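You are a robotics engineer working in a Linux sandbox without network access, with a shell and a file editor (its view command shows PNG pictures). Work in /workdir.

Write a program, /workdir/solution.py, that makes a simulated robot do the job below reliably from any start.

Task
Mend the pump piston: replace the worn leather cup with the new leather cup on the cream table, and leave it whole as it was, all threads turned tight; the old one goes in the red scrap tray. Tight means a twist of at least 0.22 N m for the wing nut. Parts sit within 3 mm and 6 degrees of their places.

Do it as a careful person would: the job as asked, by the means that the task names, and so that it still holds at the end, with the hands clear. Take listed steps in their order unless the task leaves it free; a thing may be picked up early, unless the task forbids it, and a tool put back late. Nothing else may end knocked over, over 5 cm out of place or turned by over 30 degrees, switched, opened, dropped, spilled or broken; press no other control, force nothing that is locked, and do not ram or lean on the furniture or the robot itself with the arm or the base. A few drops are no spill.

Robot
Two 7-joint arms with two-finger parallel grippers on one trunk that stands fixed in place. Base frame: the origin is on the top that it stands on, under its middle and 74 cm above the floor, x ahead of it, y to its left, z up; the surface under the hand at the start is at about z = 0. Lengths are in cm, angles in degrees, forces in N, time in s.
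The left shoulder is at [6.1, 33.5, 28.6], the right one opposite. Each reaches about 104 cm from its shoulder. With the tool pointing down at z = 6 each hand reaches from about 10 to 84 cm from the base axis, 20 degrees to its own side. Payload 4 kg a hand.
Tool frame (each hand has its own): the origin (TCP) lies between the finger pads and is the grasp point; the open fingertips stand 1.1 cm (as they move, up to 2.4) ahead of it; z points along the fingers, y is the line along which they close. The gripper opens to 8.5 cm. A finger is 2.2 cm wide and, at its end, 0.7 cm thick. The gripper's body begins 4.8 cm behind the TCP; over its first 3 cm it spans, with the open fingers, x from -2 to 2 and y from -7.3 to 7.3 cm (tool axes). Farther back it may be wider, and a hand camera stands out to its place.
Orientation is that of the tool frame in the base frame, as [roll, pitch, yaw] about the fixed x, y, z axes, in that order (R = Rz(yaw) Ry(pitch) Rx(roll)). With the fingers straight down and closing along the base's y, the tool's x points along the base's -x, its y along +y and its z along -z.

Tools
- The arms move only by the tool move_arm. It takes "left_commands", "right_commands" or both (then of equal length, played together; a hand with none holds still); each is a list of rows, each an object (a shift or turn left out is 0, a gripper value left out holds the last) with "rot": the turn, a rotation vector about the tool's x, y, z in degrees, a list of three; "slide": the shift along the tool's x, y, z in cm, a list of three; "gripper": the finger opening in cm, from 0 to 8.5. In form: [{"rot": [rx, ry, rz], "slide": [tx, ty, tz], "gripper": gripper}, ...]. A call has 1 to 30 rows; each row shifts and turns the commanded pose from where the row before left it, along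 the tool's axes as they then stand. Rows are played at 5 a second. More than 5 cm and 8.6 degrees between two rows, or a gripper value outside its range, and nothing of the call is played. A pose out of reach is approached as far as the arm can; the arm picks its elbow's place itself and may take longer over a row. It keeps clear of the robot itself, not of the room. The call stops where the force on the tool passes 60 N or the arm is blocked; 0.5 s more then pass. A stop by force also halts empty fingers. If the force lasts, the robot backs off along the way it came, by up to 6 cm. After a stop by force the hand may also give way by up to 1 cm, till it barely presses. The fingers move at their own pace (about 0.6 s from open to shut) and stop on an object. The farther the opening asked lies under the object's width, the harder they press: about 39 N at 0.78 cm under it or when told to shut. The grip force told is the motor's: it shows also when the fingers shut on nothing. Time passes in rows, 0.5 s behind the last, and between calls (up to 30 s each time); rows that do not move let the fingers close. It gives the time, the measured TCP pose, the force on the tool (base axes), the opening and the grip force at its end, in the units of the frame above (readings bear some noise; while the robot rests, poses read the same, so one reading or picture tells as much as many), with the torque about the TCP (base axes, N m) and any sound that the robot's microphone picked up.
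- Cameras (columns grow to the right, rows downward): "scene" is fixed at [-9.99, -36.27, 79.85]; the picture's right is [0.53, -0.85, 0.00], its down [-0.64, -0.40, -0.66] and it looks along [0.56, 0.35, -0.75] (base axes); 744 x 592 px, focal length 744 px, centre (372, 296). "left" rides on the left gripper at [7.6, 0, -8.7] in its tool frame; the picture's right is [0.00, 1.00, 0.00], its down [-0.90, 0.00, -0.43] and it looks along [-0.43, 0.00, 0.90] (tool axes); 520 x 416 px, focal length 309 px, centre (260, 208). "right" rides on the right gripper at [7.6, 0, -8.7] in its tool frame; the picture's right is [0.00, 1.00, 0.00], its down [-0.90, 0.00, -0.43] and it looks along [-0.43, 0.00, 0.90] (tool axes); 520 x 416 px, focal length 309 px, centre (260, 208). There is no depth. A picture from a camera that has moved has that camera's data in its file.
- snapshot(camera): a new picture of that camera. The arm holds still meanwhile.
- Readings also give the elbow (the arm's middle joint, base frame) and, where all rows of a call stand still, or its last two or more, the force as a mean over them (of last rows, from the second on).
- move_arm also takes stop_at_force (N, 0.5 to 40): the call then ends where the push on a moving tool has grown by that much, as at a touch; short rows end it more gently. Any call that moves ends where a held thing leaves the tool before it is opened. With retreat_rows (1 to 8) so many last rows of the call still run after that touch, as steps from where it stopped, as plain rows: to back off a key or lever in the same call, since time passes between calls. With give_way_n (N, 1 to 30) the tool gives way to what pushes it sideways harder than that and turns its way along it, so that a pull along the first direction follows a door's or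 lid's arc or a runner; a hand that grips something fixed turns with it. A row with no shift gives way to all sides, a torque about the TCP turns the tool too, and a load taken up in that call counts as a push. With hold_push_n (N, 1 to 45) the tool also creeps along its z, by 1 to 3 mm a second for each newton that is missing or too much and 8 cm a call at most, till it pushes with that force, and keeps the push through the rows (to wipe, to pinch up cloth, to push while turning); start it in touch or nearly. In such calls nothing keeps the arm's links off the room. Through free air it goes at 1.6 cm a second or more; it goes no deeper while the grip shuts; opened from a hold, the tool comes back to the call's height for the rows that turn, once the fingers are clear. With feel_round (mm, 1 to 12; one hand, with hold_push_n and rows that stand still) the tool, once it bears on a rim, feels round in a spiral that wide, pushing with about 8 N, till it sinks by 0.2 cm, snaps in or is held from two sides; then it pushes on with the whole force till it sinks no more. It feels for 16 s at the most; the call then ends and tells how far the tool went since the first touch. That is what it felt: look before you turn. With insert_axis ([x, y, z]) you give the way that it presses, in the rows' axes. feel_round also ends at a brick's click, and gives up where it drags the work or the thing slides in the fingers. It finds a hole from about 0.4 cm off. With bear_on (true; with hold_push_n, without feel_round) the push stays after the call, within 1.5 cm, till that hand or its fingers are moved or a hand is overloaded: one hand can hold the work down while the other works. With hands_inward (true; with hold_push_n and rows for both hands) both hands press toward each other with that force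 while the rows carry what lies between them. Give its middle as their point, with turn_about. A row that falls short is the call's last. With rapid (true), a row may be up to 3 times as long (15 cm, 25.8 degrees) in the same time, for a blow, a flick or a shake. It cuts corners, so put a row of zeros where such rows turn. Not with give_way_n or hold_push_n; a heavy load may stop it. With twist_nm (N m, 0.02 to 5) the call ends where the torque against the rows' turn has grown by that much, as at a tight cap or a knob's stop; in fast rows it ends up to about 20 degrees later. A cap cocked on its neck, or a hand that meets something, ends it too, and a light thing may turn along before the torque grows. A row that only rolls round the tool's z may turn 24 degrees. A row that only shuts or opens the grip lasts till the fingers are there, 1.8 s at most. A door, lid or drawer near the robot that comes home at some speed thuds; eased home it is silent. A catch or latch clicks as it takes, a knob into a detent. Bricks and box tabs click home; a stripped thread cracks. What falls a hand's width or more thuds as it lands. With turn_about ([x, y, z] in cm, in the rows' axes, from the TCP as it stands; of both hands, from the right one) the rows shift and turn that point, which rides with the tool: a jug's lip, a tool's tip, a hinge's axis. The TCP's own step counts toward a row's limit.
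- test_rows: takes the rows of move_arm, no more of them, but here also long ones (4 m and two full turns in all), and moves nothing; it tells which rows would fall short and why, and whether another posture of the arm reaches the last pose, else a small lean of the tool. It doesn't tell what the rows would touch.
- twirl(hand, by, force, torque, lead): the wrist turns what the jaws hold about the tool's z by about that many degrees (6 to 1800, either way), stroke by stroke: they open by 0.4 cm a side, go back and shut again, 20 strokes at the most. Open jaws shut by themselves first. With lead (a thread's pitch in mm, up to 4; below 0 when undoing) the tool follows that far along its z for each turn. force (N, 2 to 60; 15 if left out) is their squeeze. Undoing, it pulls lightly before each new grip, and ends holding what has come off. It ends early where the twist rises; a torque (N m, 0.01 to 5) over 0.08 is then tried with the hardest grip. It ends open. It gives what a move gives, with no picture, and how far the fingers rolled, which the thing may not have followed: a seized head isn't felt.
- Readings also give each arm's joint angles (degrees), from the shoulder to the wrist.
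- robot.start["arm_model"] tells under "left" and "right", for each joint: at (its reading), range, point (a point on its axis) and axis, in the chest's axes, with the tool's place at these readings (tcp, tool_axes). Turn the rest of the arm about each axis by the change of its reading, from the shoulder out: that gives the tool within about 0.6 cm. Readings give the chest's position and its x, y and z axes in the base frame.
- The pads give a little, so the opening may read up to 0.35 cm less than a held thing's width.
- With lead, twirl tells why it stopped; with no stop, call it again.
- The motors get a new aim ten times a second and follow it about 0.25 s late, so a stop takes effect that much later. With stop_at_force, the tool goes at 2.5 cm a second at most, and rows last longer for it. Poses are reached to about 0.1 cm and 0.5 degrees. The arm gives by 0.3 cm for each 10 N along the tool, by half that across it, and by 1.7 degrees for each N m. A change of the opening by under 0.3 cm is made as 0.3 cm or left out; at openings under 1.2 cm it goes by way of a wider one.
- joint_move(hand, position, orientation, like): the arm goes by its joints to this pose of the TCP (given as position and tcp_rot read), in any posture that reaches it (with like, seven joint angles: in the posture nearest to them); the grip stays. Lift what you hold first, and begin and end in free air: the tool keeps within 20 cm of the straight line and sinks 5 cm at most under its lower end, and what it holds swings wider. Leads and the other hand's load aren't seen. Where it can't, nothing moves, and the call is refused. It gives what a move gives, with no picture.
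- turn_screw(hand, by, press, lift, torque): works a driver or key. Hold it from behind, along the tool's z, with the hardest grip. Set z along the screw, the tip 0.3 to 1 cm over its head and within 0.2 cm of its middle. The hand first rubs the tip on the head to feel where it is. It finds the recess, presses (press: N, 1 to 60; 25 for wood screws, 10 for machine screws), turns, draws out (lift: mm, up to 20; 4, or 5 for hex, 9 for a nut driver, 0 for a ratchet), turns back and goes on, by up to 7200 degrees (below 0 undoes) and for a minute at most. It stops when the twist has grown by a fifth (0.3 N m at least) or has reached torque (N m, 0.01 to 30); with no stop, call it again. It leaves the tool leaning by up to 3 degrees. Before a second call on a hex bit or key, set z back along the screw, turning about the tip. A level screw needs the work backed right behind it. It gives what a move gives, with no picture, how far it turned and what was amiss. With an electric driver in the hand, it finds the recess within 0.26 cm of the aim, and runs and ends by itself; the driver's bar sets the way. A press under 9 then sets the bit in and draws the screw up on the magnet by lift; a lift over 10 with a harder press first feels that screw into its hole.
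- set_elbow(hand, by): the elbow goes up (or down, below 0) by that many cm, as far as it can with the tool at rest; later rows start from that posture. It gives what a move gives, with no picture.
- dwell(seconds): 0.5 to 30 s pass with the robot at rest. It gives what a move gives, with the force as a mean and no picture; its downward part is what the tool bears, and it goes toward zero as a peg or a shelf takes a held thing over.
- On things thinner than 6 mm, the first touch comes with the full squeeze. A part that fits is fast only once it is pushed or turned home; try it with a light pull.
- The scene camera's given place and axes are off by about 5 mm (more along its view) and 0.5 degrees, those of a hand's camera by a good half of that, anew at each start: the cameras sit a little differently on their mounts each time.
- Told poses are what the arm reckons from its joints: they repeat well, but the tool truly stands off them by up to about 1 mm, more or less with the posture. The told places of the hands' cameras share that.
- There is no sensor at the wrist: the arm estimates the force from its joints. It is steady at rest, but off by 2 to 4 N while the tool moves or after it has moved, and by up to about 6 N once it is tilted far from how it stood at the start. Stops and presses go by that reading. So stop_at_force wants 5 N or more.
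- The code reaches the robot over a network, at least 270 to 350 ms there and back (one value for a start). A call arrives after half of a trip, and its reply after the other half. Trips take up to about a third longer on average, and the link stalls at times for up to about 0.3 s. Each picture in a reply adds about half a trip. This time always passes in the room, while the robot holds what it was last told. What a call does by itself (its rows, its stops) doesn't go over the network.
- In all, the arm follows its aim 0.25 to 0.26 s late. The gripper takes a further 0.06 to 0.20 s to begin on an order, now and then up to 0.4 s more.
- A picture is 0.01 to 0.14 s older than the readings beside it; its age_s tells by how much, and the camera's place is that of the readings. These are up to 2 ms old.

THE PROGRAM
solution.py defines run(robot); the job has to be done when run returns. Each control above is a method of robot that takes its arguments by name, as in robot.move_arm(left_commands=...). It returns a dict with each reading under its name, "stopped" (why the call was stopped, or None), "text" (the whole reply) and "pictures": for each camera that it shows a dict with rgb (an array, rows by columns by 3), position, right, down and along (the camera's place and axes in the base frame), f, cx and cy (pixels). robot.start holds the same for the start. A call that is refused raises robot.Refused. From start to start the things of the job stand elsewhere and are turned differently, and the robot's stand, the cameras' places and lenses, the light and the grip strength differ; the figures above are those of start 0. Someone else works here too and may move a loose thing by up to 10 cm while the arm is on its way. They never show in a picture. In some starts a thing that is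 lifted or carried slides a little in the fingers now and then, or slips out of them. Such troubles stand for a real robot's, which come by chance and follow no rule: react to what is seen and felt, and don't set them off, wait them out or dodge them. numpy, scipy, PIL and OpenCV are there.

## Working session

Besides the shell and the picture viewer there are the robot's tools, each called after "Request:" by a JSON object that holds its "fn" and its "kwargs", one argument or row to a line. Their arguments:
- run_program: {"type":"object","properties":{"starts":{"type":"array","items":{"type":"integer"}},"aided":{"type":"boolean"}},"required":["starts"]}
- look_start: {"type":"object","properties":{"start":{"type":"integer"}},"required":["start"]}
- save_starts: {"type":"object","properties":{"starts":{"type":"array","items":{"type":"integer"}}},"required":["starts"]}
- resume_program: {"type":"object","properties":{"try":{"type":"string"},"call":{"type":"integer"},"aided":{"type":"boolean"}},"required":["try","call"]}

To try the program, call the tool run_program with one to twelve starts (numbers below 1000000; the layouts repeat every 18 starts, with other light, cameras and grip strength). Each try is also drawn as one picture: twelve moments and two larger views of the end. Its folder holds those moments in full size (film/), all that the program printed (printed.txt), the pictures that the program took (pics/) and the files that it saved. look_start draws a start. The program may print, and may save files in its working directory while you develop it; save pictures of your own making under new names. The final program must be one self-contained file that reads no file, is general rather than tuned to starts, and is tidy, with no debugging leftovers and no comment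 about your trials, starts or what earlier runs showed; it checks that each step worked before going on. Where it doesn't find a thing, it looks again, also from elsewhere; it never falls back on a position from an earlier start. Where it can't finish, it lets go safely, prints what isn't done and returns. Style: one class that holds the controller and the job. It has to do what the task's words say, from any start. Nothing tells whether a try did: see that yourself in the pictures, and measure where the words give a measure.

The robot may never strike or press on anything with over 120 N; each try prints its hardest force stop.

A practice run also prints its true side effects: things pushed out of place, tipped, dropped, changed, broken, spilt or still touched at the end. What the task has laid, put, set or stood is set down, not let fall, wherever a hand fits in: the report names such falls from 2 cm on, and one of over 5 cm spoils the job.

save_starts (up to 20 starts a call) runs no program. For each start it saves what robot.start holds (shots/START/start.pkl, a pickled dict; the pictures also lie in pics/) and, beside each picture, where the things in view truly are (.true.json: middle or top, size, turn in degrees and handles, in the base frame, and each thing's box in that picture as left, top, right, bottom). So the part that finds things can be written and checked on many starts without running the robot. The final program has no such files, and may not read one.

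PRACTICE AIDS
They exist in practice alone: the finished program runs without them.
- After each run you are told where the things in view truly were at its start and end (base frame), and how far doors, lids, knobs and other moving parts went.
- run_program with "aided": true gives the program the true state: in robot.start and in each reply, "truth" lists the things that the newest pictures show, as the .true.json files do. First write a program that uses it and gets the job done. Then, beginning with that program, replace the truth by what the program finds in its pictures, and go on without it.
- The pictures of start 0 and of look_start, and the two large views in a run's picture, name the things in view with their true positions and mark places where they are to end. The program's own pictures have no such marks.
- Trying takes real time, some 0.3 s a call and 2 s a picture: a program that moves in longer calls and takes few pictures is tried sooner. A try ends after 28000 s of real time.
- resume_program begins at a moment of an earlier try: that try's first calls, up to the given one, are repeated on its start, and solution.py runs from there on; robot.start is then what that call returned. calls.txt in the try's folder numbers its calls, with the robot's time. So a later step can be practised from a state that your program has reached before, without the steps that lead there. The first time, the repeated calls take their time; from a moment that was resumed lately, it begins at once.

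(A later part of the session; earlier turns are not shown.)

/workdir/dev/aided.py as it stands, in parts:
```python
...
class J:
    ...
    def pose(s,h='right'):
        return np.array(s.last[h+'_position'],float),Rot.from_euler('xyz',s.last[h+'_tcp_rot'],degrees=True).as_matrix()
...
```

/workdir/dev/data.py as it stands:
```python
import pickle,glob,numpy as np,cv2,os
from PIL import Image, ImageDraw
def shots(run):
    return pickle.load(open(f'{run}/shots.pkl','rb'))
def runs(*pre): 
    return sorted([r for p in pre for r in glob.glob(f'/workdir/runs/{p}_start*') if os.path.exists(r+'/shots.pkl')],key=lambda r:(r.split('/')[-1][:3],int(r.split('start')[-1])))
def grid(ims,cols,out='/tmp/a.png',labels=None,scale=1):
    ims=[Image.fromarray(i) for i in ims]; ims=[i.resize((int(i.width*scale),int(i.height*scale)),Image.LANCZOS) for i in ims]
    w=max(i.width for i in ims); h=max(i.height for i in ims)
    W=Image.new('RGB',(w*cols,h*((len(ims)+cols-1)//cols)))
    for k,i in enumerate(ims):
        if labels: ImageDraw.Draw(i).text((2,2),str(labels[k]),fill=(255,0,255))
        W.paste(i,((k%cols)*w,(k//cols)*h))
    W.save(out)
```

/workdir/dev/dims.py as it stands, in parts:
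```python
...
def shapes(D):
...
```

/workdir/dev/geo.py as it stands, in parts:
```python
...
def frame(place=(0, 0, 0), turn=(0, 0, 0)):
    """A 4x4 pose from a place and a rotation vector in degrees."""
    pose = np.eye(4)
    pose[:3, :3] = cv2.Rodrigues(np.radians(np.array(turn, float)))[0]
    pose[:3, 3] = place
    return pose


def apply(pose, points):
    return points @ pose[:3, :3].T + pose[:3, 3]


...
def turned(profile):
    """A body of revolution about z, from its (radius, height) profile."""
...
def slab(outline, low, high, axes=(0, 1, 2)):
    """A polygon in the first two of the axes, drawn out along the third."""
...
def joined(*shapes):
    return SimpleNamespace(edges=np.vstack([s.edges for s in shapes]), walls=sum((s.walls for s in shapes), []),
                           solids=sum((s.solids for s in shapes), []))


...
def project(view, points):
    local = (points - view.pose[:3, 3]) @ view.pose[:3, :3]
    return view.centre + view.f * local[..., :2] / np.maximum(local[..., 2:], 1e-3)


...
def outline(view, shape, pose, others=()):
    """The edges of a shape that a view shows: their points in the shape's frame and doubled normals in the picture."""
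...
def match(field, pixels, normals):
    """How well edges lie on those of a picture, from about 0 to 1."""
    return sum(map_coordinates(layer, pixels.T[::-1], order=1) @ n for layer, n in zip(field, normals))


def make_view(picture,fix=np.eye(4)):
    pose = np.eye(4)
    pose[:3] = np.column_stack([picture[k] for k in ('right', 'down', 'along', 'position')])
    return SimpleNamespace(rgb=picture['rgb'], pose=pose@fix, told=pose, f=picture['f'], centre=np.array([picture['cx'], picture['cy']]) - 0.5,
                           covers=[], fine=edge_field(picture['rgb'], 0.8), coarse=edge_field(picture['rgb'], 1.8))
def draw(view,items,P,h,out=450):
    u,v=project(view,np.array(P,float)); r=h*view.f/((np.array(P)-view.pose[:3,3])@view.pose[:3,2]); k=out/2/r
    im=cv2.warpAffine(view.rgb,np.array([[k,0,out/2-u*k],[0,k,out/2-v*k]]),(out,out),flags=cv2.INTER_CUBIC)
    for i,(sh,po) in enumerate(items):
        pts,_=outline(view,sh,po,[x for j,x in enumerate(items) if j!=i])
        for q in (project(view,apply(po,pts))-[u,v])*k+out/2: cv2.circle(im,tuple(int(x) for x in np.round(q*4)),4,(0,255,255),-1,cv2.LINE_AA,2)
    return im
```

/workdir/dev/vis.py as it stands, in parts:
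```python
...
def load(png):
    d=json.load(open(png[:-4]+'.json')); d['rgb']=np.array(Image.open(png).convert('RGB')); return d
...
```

View /tmp/a.png

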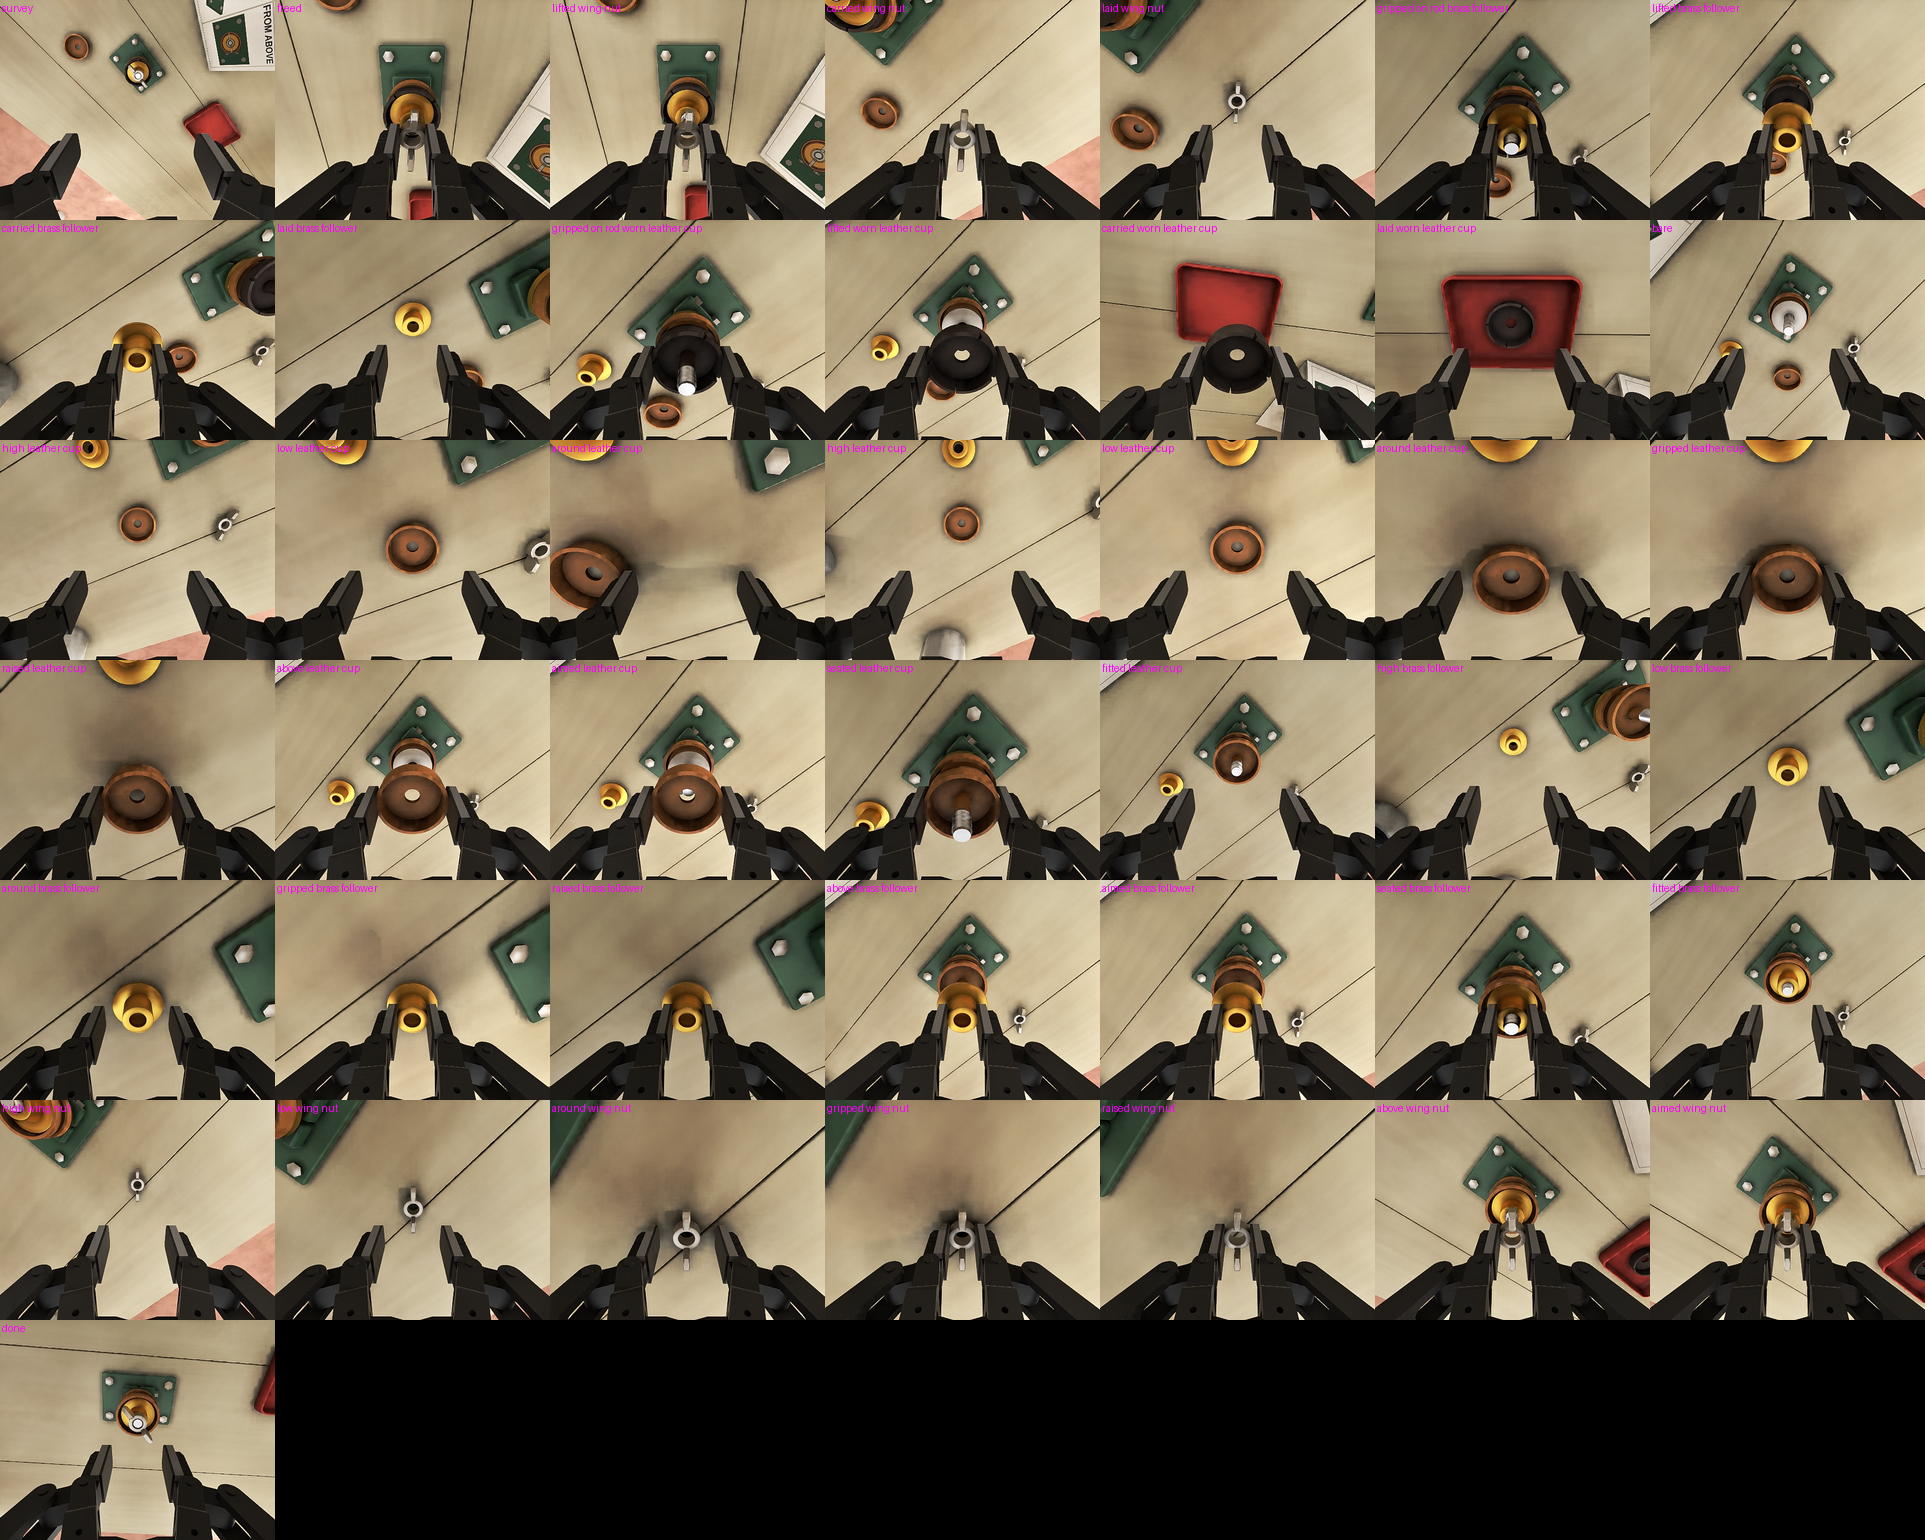

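```bash
cd /workdir && for s in 4 7 13; do echo == $s; grep -E "^[0-9]+ (run|tight)" runs/012_start$s/printed.txt | tail -14 | cut -c1-170; done; python - <<'E'
import pickle,numpy as np
s=pickle.load(open('shots/0/start.pkl','rb'))
print(s['arm_model']['right'])
for i in range(18):
    s=pickle.load(open(f'shots/{i}/start.pkl','rb')); print(i,s['left_position'],s['left_tcp_rot'],s['left_joint angles'][6],s['right_position'],s['right_tcp_rot'],s['right_joint angles'][6],s['right_elbow'])
E
```

```text
== 4
227 run 392.3 [45.04, -6.53, 12.98] psi 129 F [1.5, 0.1, 2.1] M [0.1, -0.34, 0.02] 2.06 31.9 j7 -73.2 el [22.6, -16.68, 63.61] 
231 run 403.2 [45.04, -6.5, 12.79] psi 129 F [0.1, -1.1, 1.7] M [0.01, 0.08, 0.05] 2.06 31.5 j7 -73.7 el [22.69, -16.39, 63.49] 
235 run 414.1 [45.07, -6.55, 12.71] psi 129 F [1.6, -0.2, 0.8] M [0.03, -0.27, 0.11] 2.06 31.7 j7 -73.1 el [22.79, -16.6, 63.5] 
239 run 425.0 [45.04, -6.54, 12.7] psi 129 F [-1.7, -0.2, 3.2] M [0.05, -0.32, 0.01] 2.06 31.7 j7 -72.9 el [22.69, -16.5, 63.5] 
243 run 436.0 [45.06, -6.53, 12.51] psi 130 F [0.9, 0.3, 0.6] M [-0.13, 0.06, -0.05] 2.06 31.2 j7 -72.8 el [22.79, -16.29, 63.3] 
247 run 446.7 [45.11, -6.57, 12.47] psi 129 F [1.8, -3.6, 3.5] M [0.06, -0.22, 0.14] 2.06 32.2 j7 -73.1 el [22.79, -16.3, 63.4] 
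251 run 457.8 [45.06, -6.57, 12.46] psi 129 F [2.4, -3.6, 3.3] M [0.03, -0.04, 0.07] 2.06 31.9 j7 -74.4 el [22.81, -16.49, 63.51] 
255 run 470.0 [45.04, -6.52, 12.3] psi 129 F [-0.2, 0.6, 2.0] M [-0.2, -0.16, 0.05] 2.06 31.1 j7 -75.2 el [23.43, -17.01, 63.39] 
259 run 481.3 [44.95, -6.43, 12.26] psi 129 F [-0.8, 1.8, 4.1] M [0.0, -0.22, 0.2] 1.93 31.6 j7 -75.1 el [23.39, -17.1, 63.5] 
263 run 489.9 [44.98, -6.36, 12.19] psi -70 F [-1.0, 0.9, 0.6] M [-0.11, -0.19, 0.14] 1.99 31.6 j7 57.1 el [30.42, -26.7, 62.3] ['stopped in row 3 (right hand): the torqu
264 tight 490.9 [45.0, -6.41, 12.18] psi -73 F [0.6, 0.1, -0.3] M [-0.24, 0.0, 0.4] 2.03 31.5 j7 54.4 el [30.3, -26.51, 62.39] 
265 tight 491.9 [45.0, -6.45, 12.21] psi -77 F [-0.3, -1.0, -0.1] M [-0.27, -0.24, 0.86] 2.06 31.9 j7 51.6 el [30.1, -26.38, 62.49] 
266 tight 492.9 [45.0, -6.46, 12.21] psi -80 F [-0.9, -2.7, -1.0] M [-0.06, -0.44, 0.86] 2.13 31.7 j7 48.6 el [29.9, -26.09, 62.51] 
267 tight 494.0 [45.01, -6.46, 12.21] psi -84 F [-0.1, -2.3, 0.3] M [-0.31, -0.57, 1.06] 2.13 31.7 j7 45.3 el [29.7, -25.77, 62.58] 
== 7
221 run 369.0 [40.06, -6.56, 12.72] psi 142 F [0.3, -3.5, 1.9] M [-0.05, -0.08, -0.32] 2.08 32.8 j7 -70.2 el [21.0, -19.09, 65.39] 
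225 run 380.7 [40.0, -6.54, 12.72] psi 142 F [-3.6, -0.2, 3.0] M [-0.32, -0.4, -0.26] 2.08 32.7 j7 -70.7 el [21.3, -19.5, 65.42] 
229 run 392.1 [40.01, -6.56, 12.6] psi 142 F [-2.9, -2.0, -0.7] M [-0.05, 0.08, -0.3] 2.08 32.7 j7 -70.1 el [21.29, -19.4, 65.33] 
233 run 406.2 [40.0, -6.55, 12.47] psi 143 F [-1.1, 0.6, 0.2] M [-0.27, -0.14, -0.09] 2.08 32.8 j7 -70.2 el [21.5, -19.5, 65.31] 
237 run 417.4 [40.05, -6.57, 12.42] psi 142 F [3.2, -0.5, 2.9] M [-0.19, -0.1, -0.02] 2.08 32.9 j7 -70.3 el [21.4, -19.4, 65.29] 
241 run 428.4 [40.01, -6.56, 12.36] psi 142 F [-2.3, -0.1, 3.0] M [-0.09, -0.33, -0.18] 2.08 32.7 j7 -70.3 el [21.19, -19.1, 65.3] 
245 run 439.3 [39.95, -6.48, 12.25] psi 142 F [-2.6, -1.7, 3.7] M [0.28, -0.31, -0.03] 1.95 32.6 j7 -70.3 el [21.3, -18.9, 65.2] 
249 run 447.6 [39.98, -6.51, 12.23] psi -51 F [-2.0, -1.4, 0.9] M [0.12, -0.08, 0.07] 1.99 32.7 j7 66.6 el [29.3, -28.2, 63.31] ['stopped in row 2 (right hand): the torqu
250 tight 448.6 [39.98, -6.51, 12.23] psi -55 F [-0.2, -0.5, 0.0] M [0.04, 0.03, 0.24] 1.99 32.8 j7 64.0 el [29.2, -28.0, 63.39] 
251 tight 449.6 [40.0, -6.53, 12.22] psi -58 F [-0.8, 0.0, 0.4] M [-0.17, -0.17, 0.34] 2.04 32.0 j7 60.9 el [28.91, -27.8, 63.5] 
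252 tight 450.6 [40.0, -6.53, 12.22] psi -62 F [-0.2, -1.3, 0.0] M [-0.07, -0.12, 0.57] 2.04 32.6 j7 58.0 el [28.71, -27.62, 63.6] 
253 tight 451.6 [40.0, -6.53, 12.22] psi -66 F [-0.5, 0.1, -0.2] M [-0.34, -0.02, 0.57] 2.08 33.0 j7 54.8 el [28.47, -27.39, 63.71] 
254 tight 452.6 [40.0, -6.54, 12.22] psi -69 F [-0.9, -1.1, 0.7] M [-0.09, 0.09, 0.85] 2.08 32.9 j7 52.0 el [28.31, -27.22, 63.81] 
255 tight 453.7 [40.0, -6.54, 12.22] psi -73 F [-0.3, -1.0, 2.1] M [-0.11, 0.19, 1.05] 2.12 32.9 j7 48.9 el [28.1, -27.01, 63.9] 
== 13
214 run 348.8 [28.48, 5.02, 13.04] psi -176 F [-0.2, 0.3, 3.9] M [-0.21, 0.07, 0.06] 2.08 27.2 j7 -56.1 el [17.7, -15.7, 65.1] 
218 run 359.8 [28.56, 5.02, 12.98] psi -176 F [2.2, -0.1, 1.3] M [-0.12, -0.01, 0.02] 2.08 27.8 j7 -56.6 el [17.6, -15.6, 65.1] 
222 run 372.3 [28.56, 5.02, 12.91] psi -176 F [-0.5, 0.6, 3.9] M [-0.25, 0.04, -0.12] 2.08 27.3 j7 -56.6 el [17.89, -15.61, 64.98] 
226 run 383.1 [28.45, 5.01, 12.83] psi -176 F [-2.3, -1.6, 2.4] M [-0.06, 0.01, 0.02] 2.08 27.9 j7 -56.7 el [17.69, -15.49, 65.0] 
230 run 394.1 [28.52, 5.04, 12.74] psi -176 F [2.4, 0.7, 2.7] M [-0.22, 0.09, 0.12] 2.08 28.2 j7 -56.5 el [17.6, -15.4, 65.0] 
234 run 404.9 [28.49, 5.01, 12.65] psi -176 F [-3.1, -1.7, 4.5] M [0.18, -0.2, 0.07] 2.08 27.7 j7 -56.7 el [17.99, -15.51, 64.91] 
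238 run 416.3 [28.54, 5.03, 12.53] psi -176 F [2.7, 0.9, 0.3] M [-0.25, 0.01, 0.01] 2.08 27.7 j7 -56.9 el [17.91, -15.41, 64.91] 
242 run 429.1 [28.49, 5.0, 12.45] psi -176 F [-3.4, 0.3, 2.7] M [-0.16, 0.05, 0.01] 2.08 27.5 j7 -56.8 el [17.7, -15.19, 64.89] 
246 run 439.9 [28.48, 5.02, 12.33] psi -176 F [-1.4, 0.0, 1.1] M [-0.31, -0.11, 0.09] 1.91 28.1 j7 -56.2 el [17.7, -15.19, 64.89] 
250 run 448.5 [28.6, 4.96, 12.34] psi -19 F [-0.2, 0.7, 1.3] M [-0.32, 0.0, 0.14] 2.01 27.7 j7 72.4 el [29.01, -20.71, 61.6] ['stopped in row 3 (right hand): the torque g
251 tight 449.6 [28.56, 4.99, 12.35] psi -22 F [2.6, 1.4, 1.6] M [-0.11, 0.05, 0.25] 2.01 28.0 j7 69.4 el [28.7, -20.59, 61.79] 
252 tight 450.6 [28.51, 5.01, 12.35] psi -26 F [1.1, 2.3, 1.5] M [-0.41, 0.21, 0.56] 2.05 27.9 j7 66.3 el [28.4, -20.41, 61.92] 
253 tight 451.6 [28.5, 5.01, 12.34] psi -29 F [1.5, 2.3, 2.0] M [-0.43, 0.28, 0.88] 2.08 27.9 j7 63.8 el [28.08, -20.3, 62.0] 
254 tight 452.6 [28.51, 5.01, 12.33] psi -33 F [2.3, 1.5, 2.9] M [-0.51, 0.57, 0.95] 2.11 28.5 j7 60.2 el [27.79, -20.19, 62.2] 
{'at': [-40.8, 32.3, -78.19, 87.78, 31.73, 85.69, 141.86], 'range': [[-175.0, 175.0], [-126.0, 126.0], [-175.0, 175.0], [2.0, 145.0], [-175.0, 175.0], [-117.0, 117.0], [-175.0, 175.0]], 'point': [[6.0, -33.0, -12.83], [5.65, -33.41, 0.0], [13.74, -41.24, 17.79], [21.94, -48.14, 35.9], [38.0, -34.9, 34.64], [46.31, -28.38, 33.83], [46.3, -28.4, 17.09]], 'axis': [[0.0, 0.0, 1.0], [0.6535, 0.757, 0.0], [-0.4045, 0.3492, -0.8453], [-0.4926, 0.6956, 0.523], [-0.7857, -0.6139, 0.0765], [-0.6158, 0.7879, -0.0017], [0.0, 0.0021, 1.0]], 'slides': [False, False, False, False, False, False, False], 'tcp': [46.3, -28.43, 2.88], 'tool_axes': [[-1.0, 0.0022, 0.0], [0.0022, 1.0, -0.0021], [0.0, -0.0021, -1.0]]}
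0 [43.72, 14.55, 31.07] [-180.0, 0.1, 180.0] 147.1 [46.27, -28.46, 31.47] [-179.9, 0.0, 179.9] 141.9 [21.89, -48.1, 64.51]
1 [41.22, 20.51, 29.52] [180.0, 0.1, 180.0] 154.9 [36.07, -10.8, 38.62] [180.0, 0.0, 179.9] 139.3 [12.61, -31.8, 70.1]
2 [36.43, 9.44, 33.66] [180.0, 0.0, 180.0] 138.2 [39.28, -23.93, 37.13] [179.9, 0.1, 179.9] 140.2 [15.5, -44.5, 67.89]
3 [48.83, 23.82, 29.43] [-180.0, -0.1, -179.8] 146.4 [42.02, -18.78, 34.24] [180.0, 0.1, -180.0] 142.5 [17.6, -38.3, 68.7]
4 [44.77, 10.54, 31.86] [-180.0, 0.0, -180.0] 142.2 [41.09, -20.73, 38.42] [179.9, 0.1, 179.9] 144.5 [15.78, -39.49, 68.99]
5 [33.23, 17.65, 39.69] [179.9, -0.2, 179.9] 150.9 [42.49, -17.58, 30.58] [-180.0, 0.0, -180.0] 141.1 [19.0, -37.4, 68.42]
6 [35.93, 11.08, 37.97] [-180.0, 0.0, -180.0] 140.0 [41.2, -20.49, 29.49] [-180.0, 0.1, 180.0] 142.0 [17.6, -39.69, 68.51]
7 [34.9, 14.03, 39.19] [180.0, 0.0, 180.0] 144.8 [47.3, -26.77, 32.63] [180.0, 0.0, 179.9] 153.7 [19.61, -41.11, 67.59]
8 [35.89, 11.11, 36.2] [-180.0, 0.0, 179.7] 140.0 [42.87, -16.46, 32.07] [179.9, 0.0, 180.0] 142.9 [18.59, -35.7, 68.6]
9 [35.08, 13.54, 39.55] [180.0, 0.1, -180.0] 143.7 [45.95, -29.06, 30.83] [-179.9, 0.0, -180.0] 142.7 [21.4, -48.41, 64.6]
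10 [40.08, 22.54, 37.49] [-180.0, 0.1, 179.9] 133.7 [36.36, -9.54, 34.24] [179.9, 0.0, 179.9] 138.6 [13.5, -30.59, 69.92]
11 [45.08, -8.94, 31.64] [-180.0, 0.0, 180.0] 132.6 [40.3, -55.76, 34.54] [180.0, 0.0, 180.0] -138.9 [16.31, -35.79, 69.28]
12 [45.96, -0.63, 37.87] [180.0, 0.0, 179.9] 141.0 [42.01, -62.44, 31.96] [180.0, 0.0, -180.0] -131.6 [20.89, -39.59, 67.39]
13 [33.7, 16.68, 38.61] [-180.0, 0.0, 180.0] 149.6 [42.61, -17.28, 33.34] [-180.0, 0.0, -180.0] 143.2 [18.09, -36.41, 68.78]
14 [42.2, 18.39, 31.74] [-180.0, 0.1, 179.9] 146.0 [49.21, -23.04, 31.26] [-180.0, 0.0, 180.0] 144.0 [24.2, -41.9, 65.39]
15 [42.33, 17.92, 36.09] [180.0, 0.0, 180.0] 151.2 [41.64, -19.52, 38.59] [-180.0, 0.0, -180.0] 143.6 [16.7, -38.69, 68.89]
16 [35.23, 13.13, 38.11] [-180.0, 0.0, -180.0] 143.4 [48.06, -25.34, 29.58] [-179.8, 0.2, -179.9] 140.2 [24.41, -45.6, 64.31]
17 [45.38, -7.31, 39.23] [180.0, 0.0, -180.0] 135.4 [40.97, -63.13, 31.34] [180.0, 0.0, 180.0] -131.3 [20.0, -40.31, 67.6]
```

```bash
cd /workdir && cat > /tmp/g.py <<'E'
import sys; sys.path.insert(0,'dev')
from data import *
sh=shots('runs/012_start4')
ss=[sh[i] for i in (0,29,42,35,46,56)]
grid([s['pic']['rgb'] for s in ss],3,labels=[s['tag']+str(s['read']['right_finger_gap']) for s in ss],scale=1.2)
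E
python /tmp/g.py; ls runs/012_start4
```

```text
calls.txt
film
film.png
pics
printed.txt
shots.pkl
solution.py
```

View /tmp/a.png

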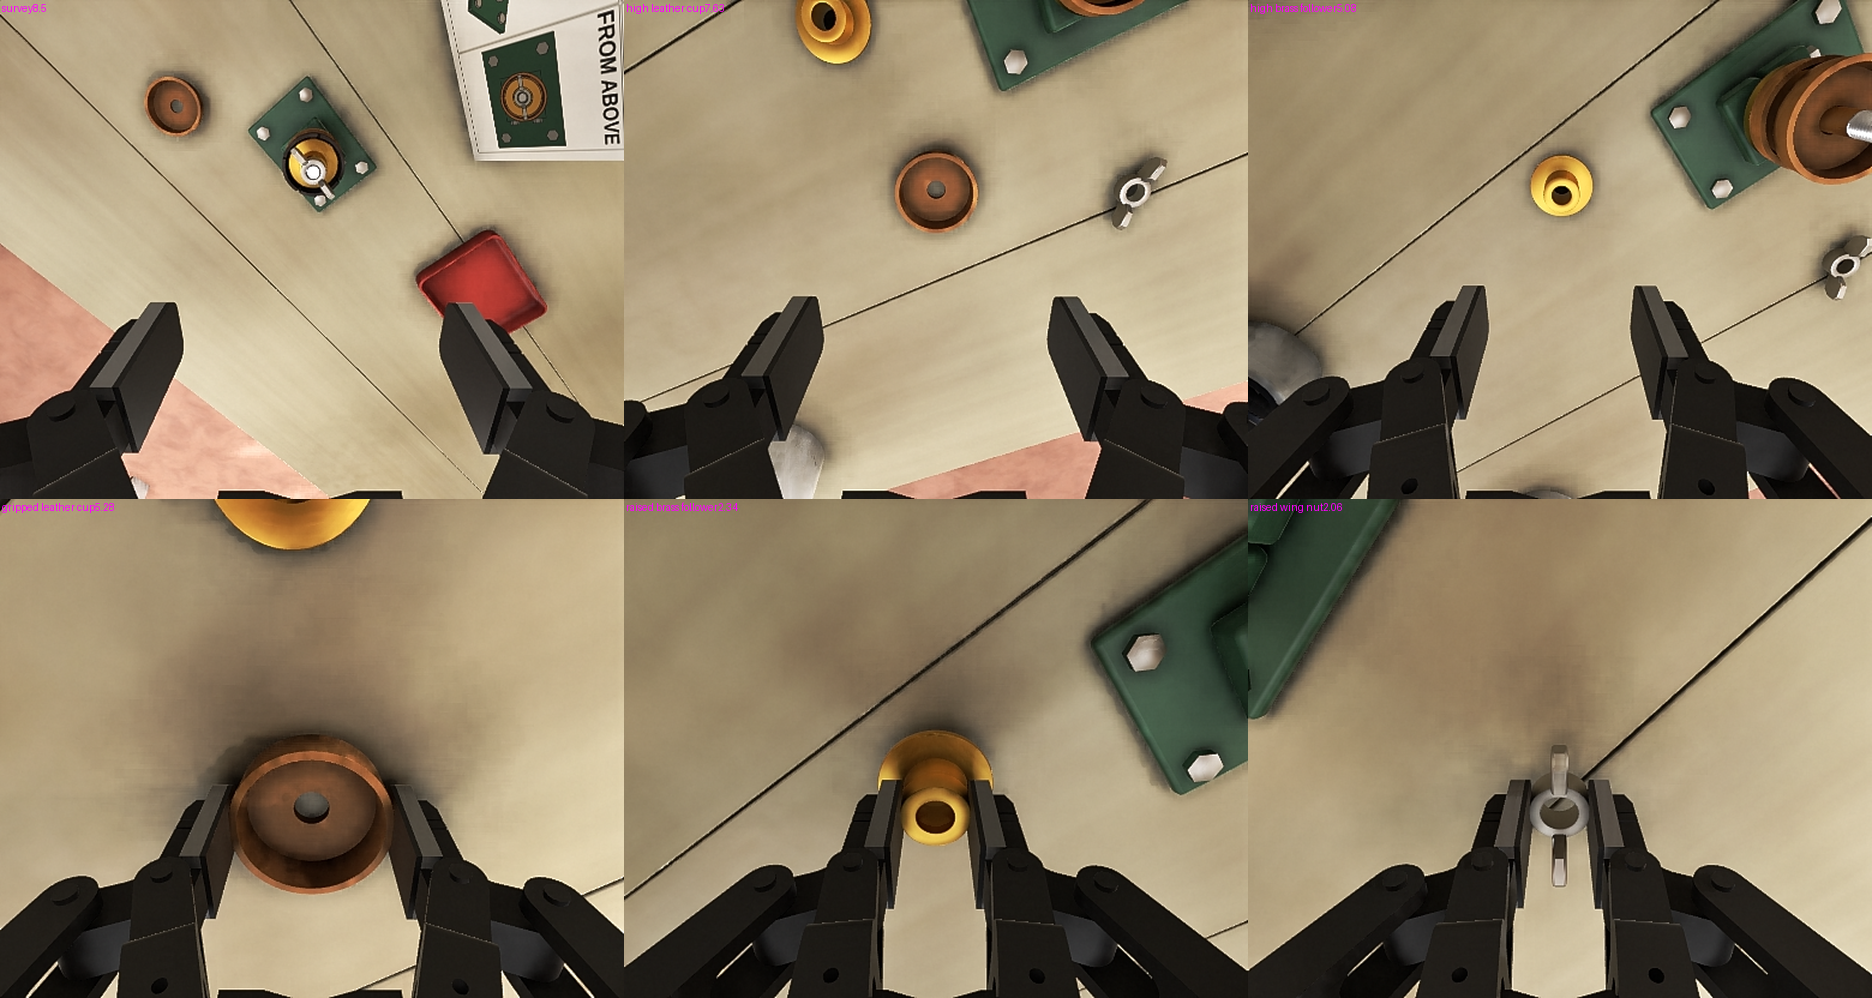

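```bash
cd /workdir && cat > dev/fit2.py <<'E'
import sys; sys.path.insert(0,'/workdir/dev')
from data import *; from dims import *
import json,time
D.update(json.load(open('dev/D.json'))); cal=pickle.load(open('dev/cal.pkl','rb'))
def refine(v,sh,pose,dof):
    for level in ('coarse','fine'):
        p,n=outline(v,sh,pose)
        def P(y):
            z=np.zeros(4); z[:len(y)]=y; return frame([z[0]*.1,z[1]*.1,0])@pose@frame(turn=[0,0,z[2]*3])
        r=minimize(lambda y:-10*match(getattr(v,level),project(v,apply(P(y),p)),n),np.zeros(dof),method='BFGS',options=dict(eps=.02,gtol=2e-2,maxiter=30)); pose=P(r.x)
    return pose,-r.fun/10
items={'fol':[], 'nut':[],'cup':[]}
for r in runs('011','012'):
    x=cal[r[-7:]]
    for s in shots(r):
        w=s['tag'].split(' ',1)
        if w[0] in('low','around','laid') and w[1] in('wing nut','brass follower','leather cup') and s['cam']=='right':
            t=s['truth'][w[1]]
            if t['tilt']>3: continue
            k={'wing nut':'nut','brass follower':'fol','leather cup':'cup'}[w[1]]
            items[k].append([make_view(s['pic'],frame(x[:3],x[3:6])),frame([*t['centre'][:2],0],[0,0,t['yaw']]),t,w[0],r[-7:]])
for it in range(3):
    S=shapes(D)
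    for k in items:
        E=[]
        for q in items[k]:
            q[1],sc=refine(q[0],S[k],q[1],3 if k=='nut' else 2); E.append([*(q[1][:2,3]-q[2]['centre'][:2]),sc])
        print(k,len(E),np.round(np.mean(E,0),3),np.round(np.std(E,0),3),np.round(np.min(E,0),2),np.round(np.max(E,0),2),flush=True)
    if it==2: break
    for k,keys in (('fol','fl_r fl_t boss fl_hole fl_top'),('nut','hub hub_h nut_hole wing_t '+' '.join(f'w{i}{a}' for i in range(8) for a in 'xz')),('cup','cup_r cup_ri cup_rb cup_rf cup_floor cup_hole')):
        for key in keys.split():
            d=np.arange(-2,3)*(.08 if key[0]=='w' and key[1]!='i' else .03); y=[]
            for e in d:
                sh=shapes({**D,key:D[key]+e})[k]; s=0
                for q in items[k][it::2]:
                    p,n=outline(q[0],sh,q[1]); s+=match(q[0].fine,project(q[0],apply(q[1],p)),n)
                y.append(s)
            a=np.polyfit(d,y,2); e=np.clip(-a[1]/2/a[0],d[0],d[-1]) if a[0]<0 else d[np.argmax(y)]; D[key]=round(float(D[key]+e),3)
        print({key:D[key] for key in keys.split()},flush=True)
json.dump(D,open('dev/D2.json','w'))
S=shapes(D)
grid([draw(q[0],[(S[k],q[1])],q[1][:3,3]+[0,0,1],3.4,330) for k in items for q in items[k][1:20:2]],5)
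E
time python dev/fit2.py
```

```text
fol 39 [ 0.019 -0.022  0.641] [0.06  0.068 0.028] [-0.13 -0.15  0.59] [0.12 0.1  0.71]
nut 45 [ 0.012 -0.016  0.515] [0.053 0.078 0.052] [-0.11 -0.18  0.42] [0.12 0.1  0.63]
cup 31 [0.063 0.055 0.566] [0.235 0.255 0.066] [-0.14 -0.11  0.36] [1.31 1.4  0.65]
{'fl_r': 2.193, 'fl_t': 0.354, 'boss': 1.189, 'fl_hole': 0.647, 'fl_top': 2.377}
{'hub': 1.035, 'hub_h': 1.064, 'nut_hole': 0.639, 'wing_t': 0.246, 'w0x': 0.92, 'w0z': 0.161, 'w1x': 2.308, 'w1z': 0.689, 'w2x': 2.44, 'w2z': 0.99, 'w3x': 2.54, 'w3z': 1.39, 'w4x': 2.24, 'w4z': 1.79, 'w5x': 1.858, 'w5z': 1.94, 'w6x': 1.66, 'w6z': 1.927, 'w7x': 0.898, 'w7z': 1.22}
{'cup_r': 2.806, 'cup_ri': 2.507, 'cup_rb': 2.655, 'cup_rf': 2.44, 'cup_floor': 0.34, 'cup_hole': 0.668}
fol 39 [ 0.018 -0.022  0.658] [0.061 0.068 0.027] [-0.13 -0.15  0.61] [0.12 0.1  0.72]
nut 45 [ 0.012 -0.015  0.553] [0.053 0.077 0.051] [-0.12 -0.18  0.45] [0.12 0.1  0.66]
cup 31 [0.064 0.053 0.627] [0.238 0.258 0.084] [-0.14 -0.11  0.36] [1.32 1.41 0.71]
{'fl_r': 2.192, 'fl_t': 0.346, 'boss': 1.187, 'fl_hole': 0.646, 'fl_top': 2.378}
{'hub': 1.032, 'hub_h': 1.061, 'nut_hole': 0.638, 'wing_t': 0.251, 'w0x': 0.949, 'w0z': 0.001, 'w1x': 2.278, 'w1z': 0.731, 'w2x': 2.38, 'w2z': 1.027, 'w3x': 2.381, 'w3z': 1.38, 'w4x': 2.115, 'w4z': 1.63, 'w5x': 1.825, 'w5z': 1.904, 'w6x': 1.682, 'w6z': 1.932, 'w7x': 0.907, 'w7z': 1.216}
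{'cup_r': 2.806, 'cup_ri': 2.506, 'cup_rb': 2.66, 'cup_rf': 2.38, 'cup_floor': 0.379, 'cup_hole': 0.663}
fol 39 [ 0.017 -0.021  0.659] [0.06  0.068 0.026] [-0.13 -0.15  0.6 ] [0.12 0.1  0.72]
nut 45 [ 0.012 -0.016  0.562] [0.053 0.077 0.052] [-0.12 -0.18  0.46] [0.11 0.1  0.69]
cup 31 [0.063 0.052 0.646] [0.236 0.259 0.086] [-0.13 -0.11  0.36] [1.31 1.42 0.72]
real	0m26.590s
user	0m24.722s
sys	0m1.128s
```

View /tmp/a.png

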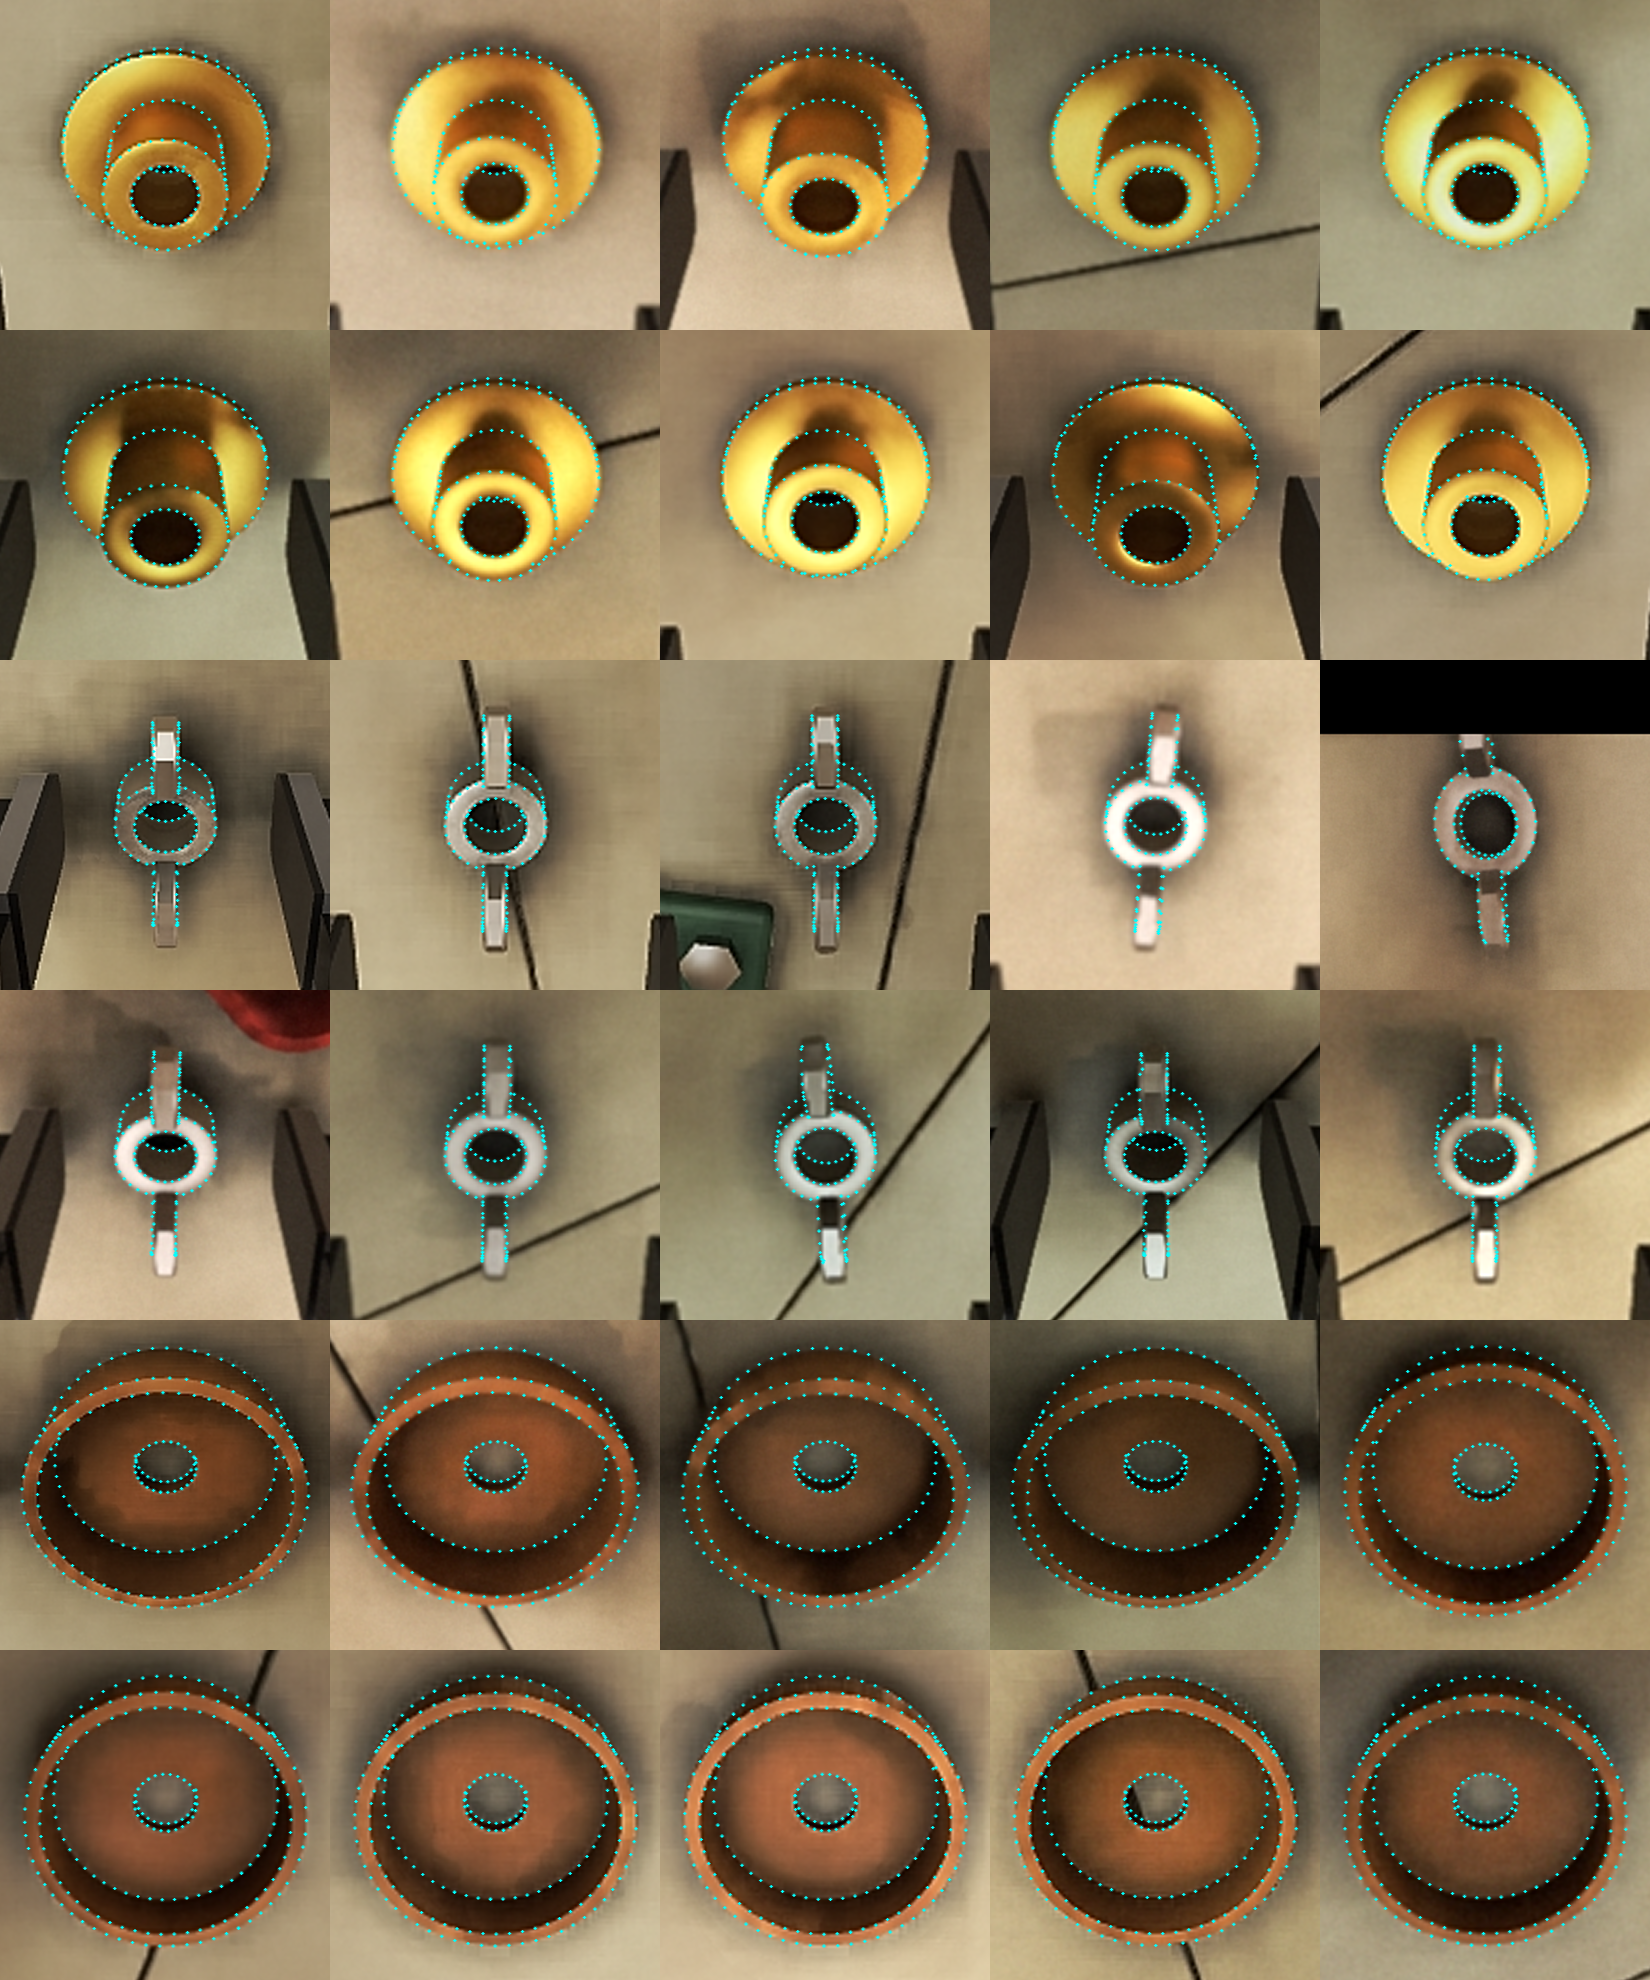

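```bash
cd /workdir && cat > /tmp/g.py <<'E'
import sys; sys.path.insert(0,'dev')
from data import *; from dims import *
import json
D0=dict(D); D.update(json.load(open('dev/D2.json'))); cal=pickle.load(open('dev/cal.pkl','rb'))
W=[(0.95,.15),(2.3,.65),(2.6,1.3),(2.45,1.95),(1.85,2.1),(.9,1.15)]
def nut(W): return joined(turned([(.64,0),(1.04,0),(1.04,1.07),(.64,1.07)]),*[slab([(s*x,z) for x,z in W],-.25,.25,(0,2,1)) for s in(1,-1)])
ims=[]
r='runs/012_start6'; x=cal[r[-7:]]
for s in shots(r):
    t=s['truth']['wing nut']
    if t['tilt']>50 and s['cam']=='right':
        print(s['tag'],t); v=make_view(s['pic'],frame(x[:3],x[3:6])); ims.append(draw(v,[],t['centre'],3.4,450))
for r in runs('012')[:8]:
    x=cal[r[-7:]]
    for s in shots(r):
        if s['tag']=='done':
            t=s['truth']['wing nut']; v=make_view(s['pic'],frame(x[:3],x[3:6])); c=np.array(t['centre'])+[x[6],x[7],0]
            ims.append(draw(v,[(nut(W),frame(c-[0,0,1.05],[0,0,t['yaw']]))],c,3.4,450))
grid(ims,4)
E
python /tmp/g.py
```

```text
lost wing nut {'name': 'wing nut', 'centre': [40.1, -14.3, 0.9], 'size': [5.2, 2.1, 2.1], 'yaw': 40.0, 'tilt': 129, 'foot_top_z': [-0.6, 2.3]}
lost high wing nut {'name': 'wing nut', 'centre': [40.1, -14.3, 0.9], 'size': [5.2, 2.1, 2.1], 'yaw': 40.0, 'tilt': 129, 'foot_top_z': [-0.6, 2.3]}
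high wing nut {'name': 'wing nut', 'centre': [40.1, -14.3, 0.9], 'size': [5.2, 2.1, 2.1], 'yaw': 40.0, 'tilt': 129, 'foot_top_z': [-0.6, 2.3]}
low wing nut {'name': 'wing nut', 'centre': [40.1, -14.3, 0.9], 'size': [5.2, 2.1, 2.1], 'yaw': 40.0, 'tilt': 129, 'foot_top_z': [-0.6, 2.3]}
odd wing nut {'name': 'wing nut', 'centre': [40.1, -14.3, 0.9], 'size': [5.2, 2.1, 2.1], 'yaw': 40.0, 'tilt': 129, 'foot_top_z': [-0.6, 2.3]}
```

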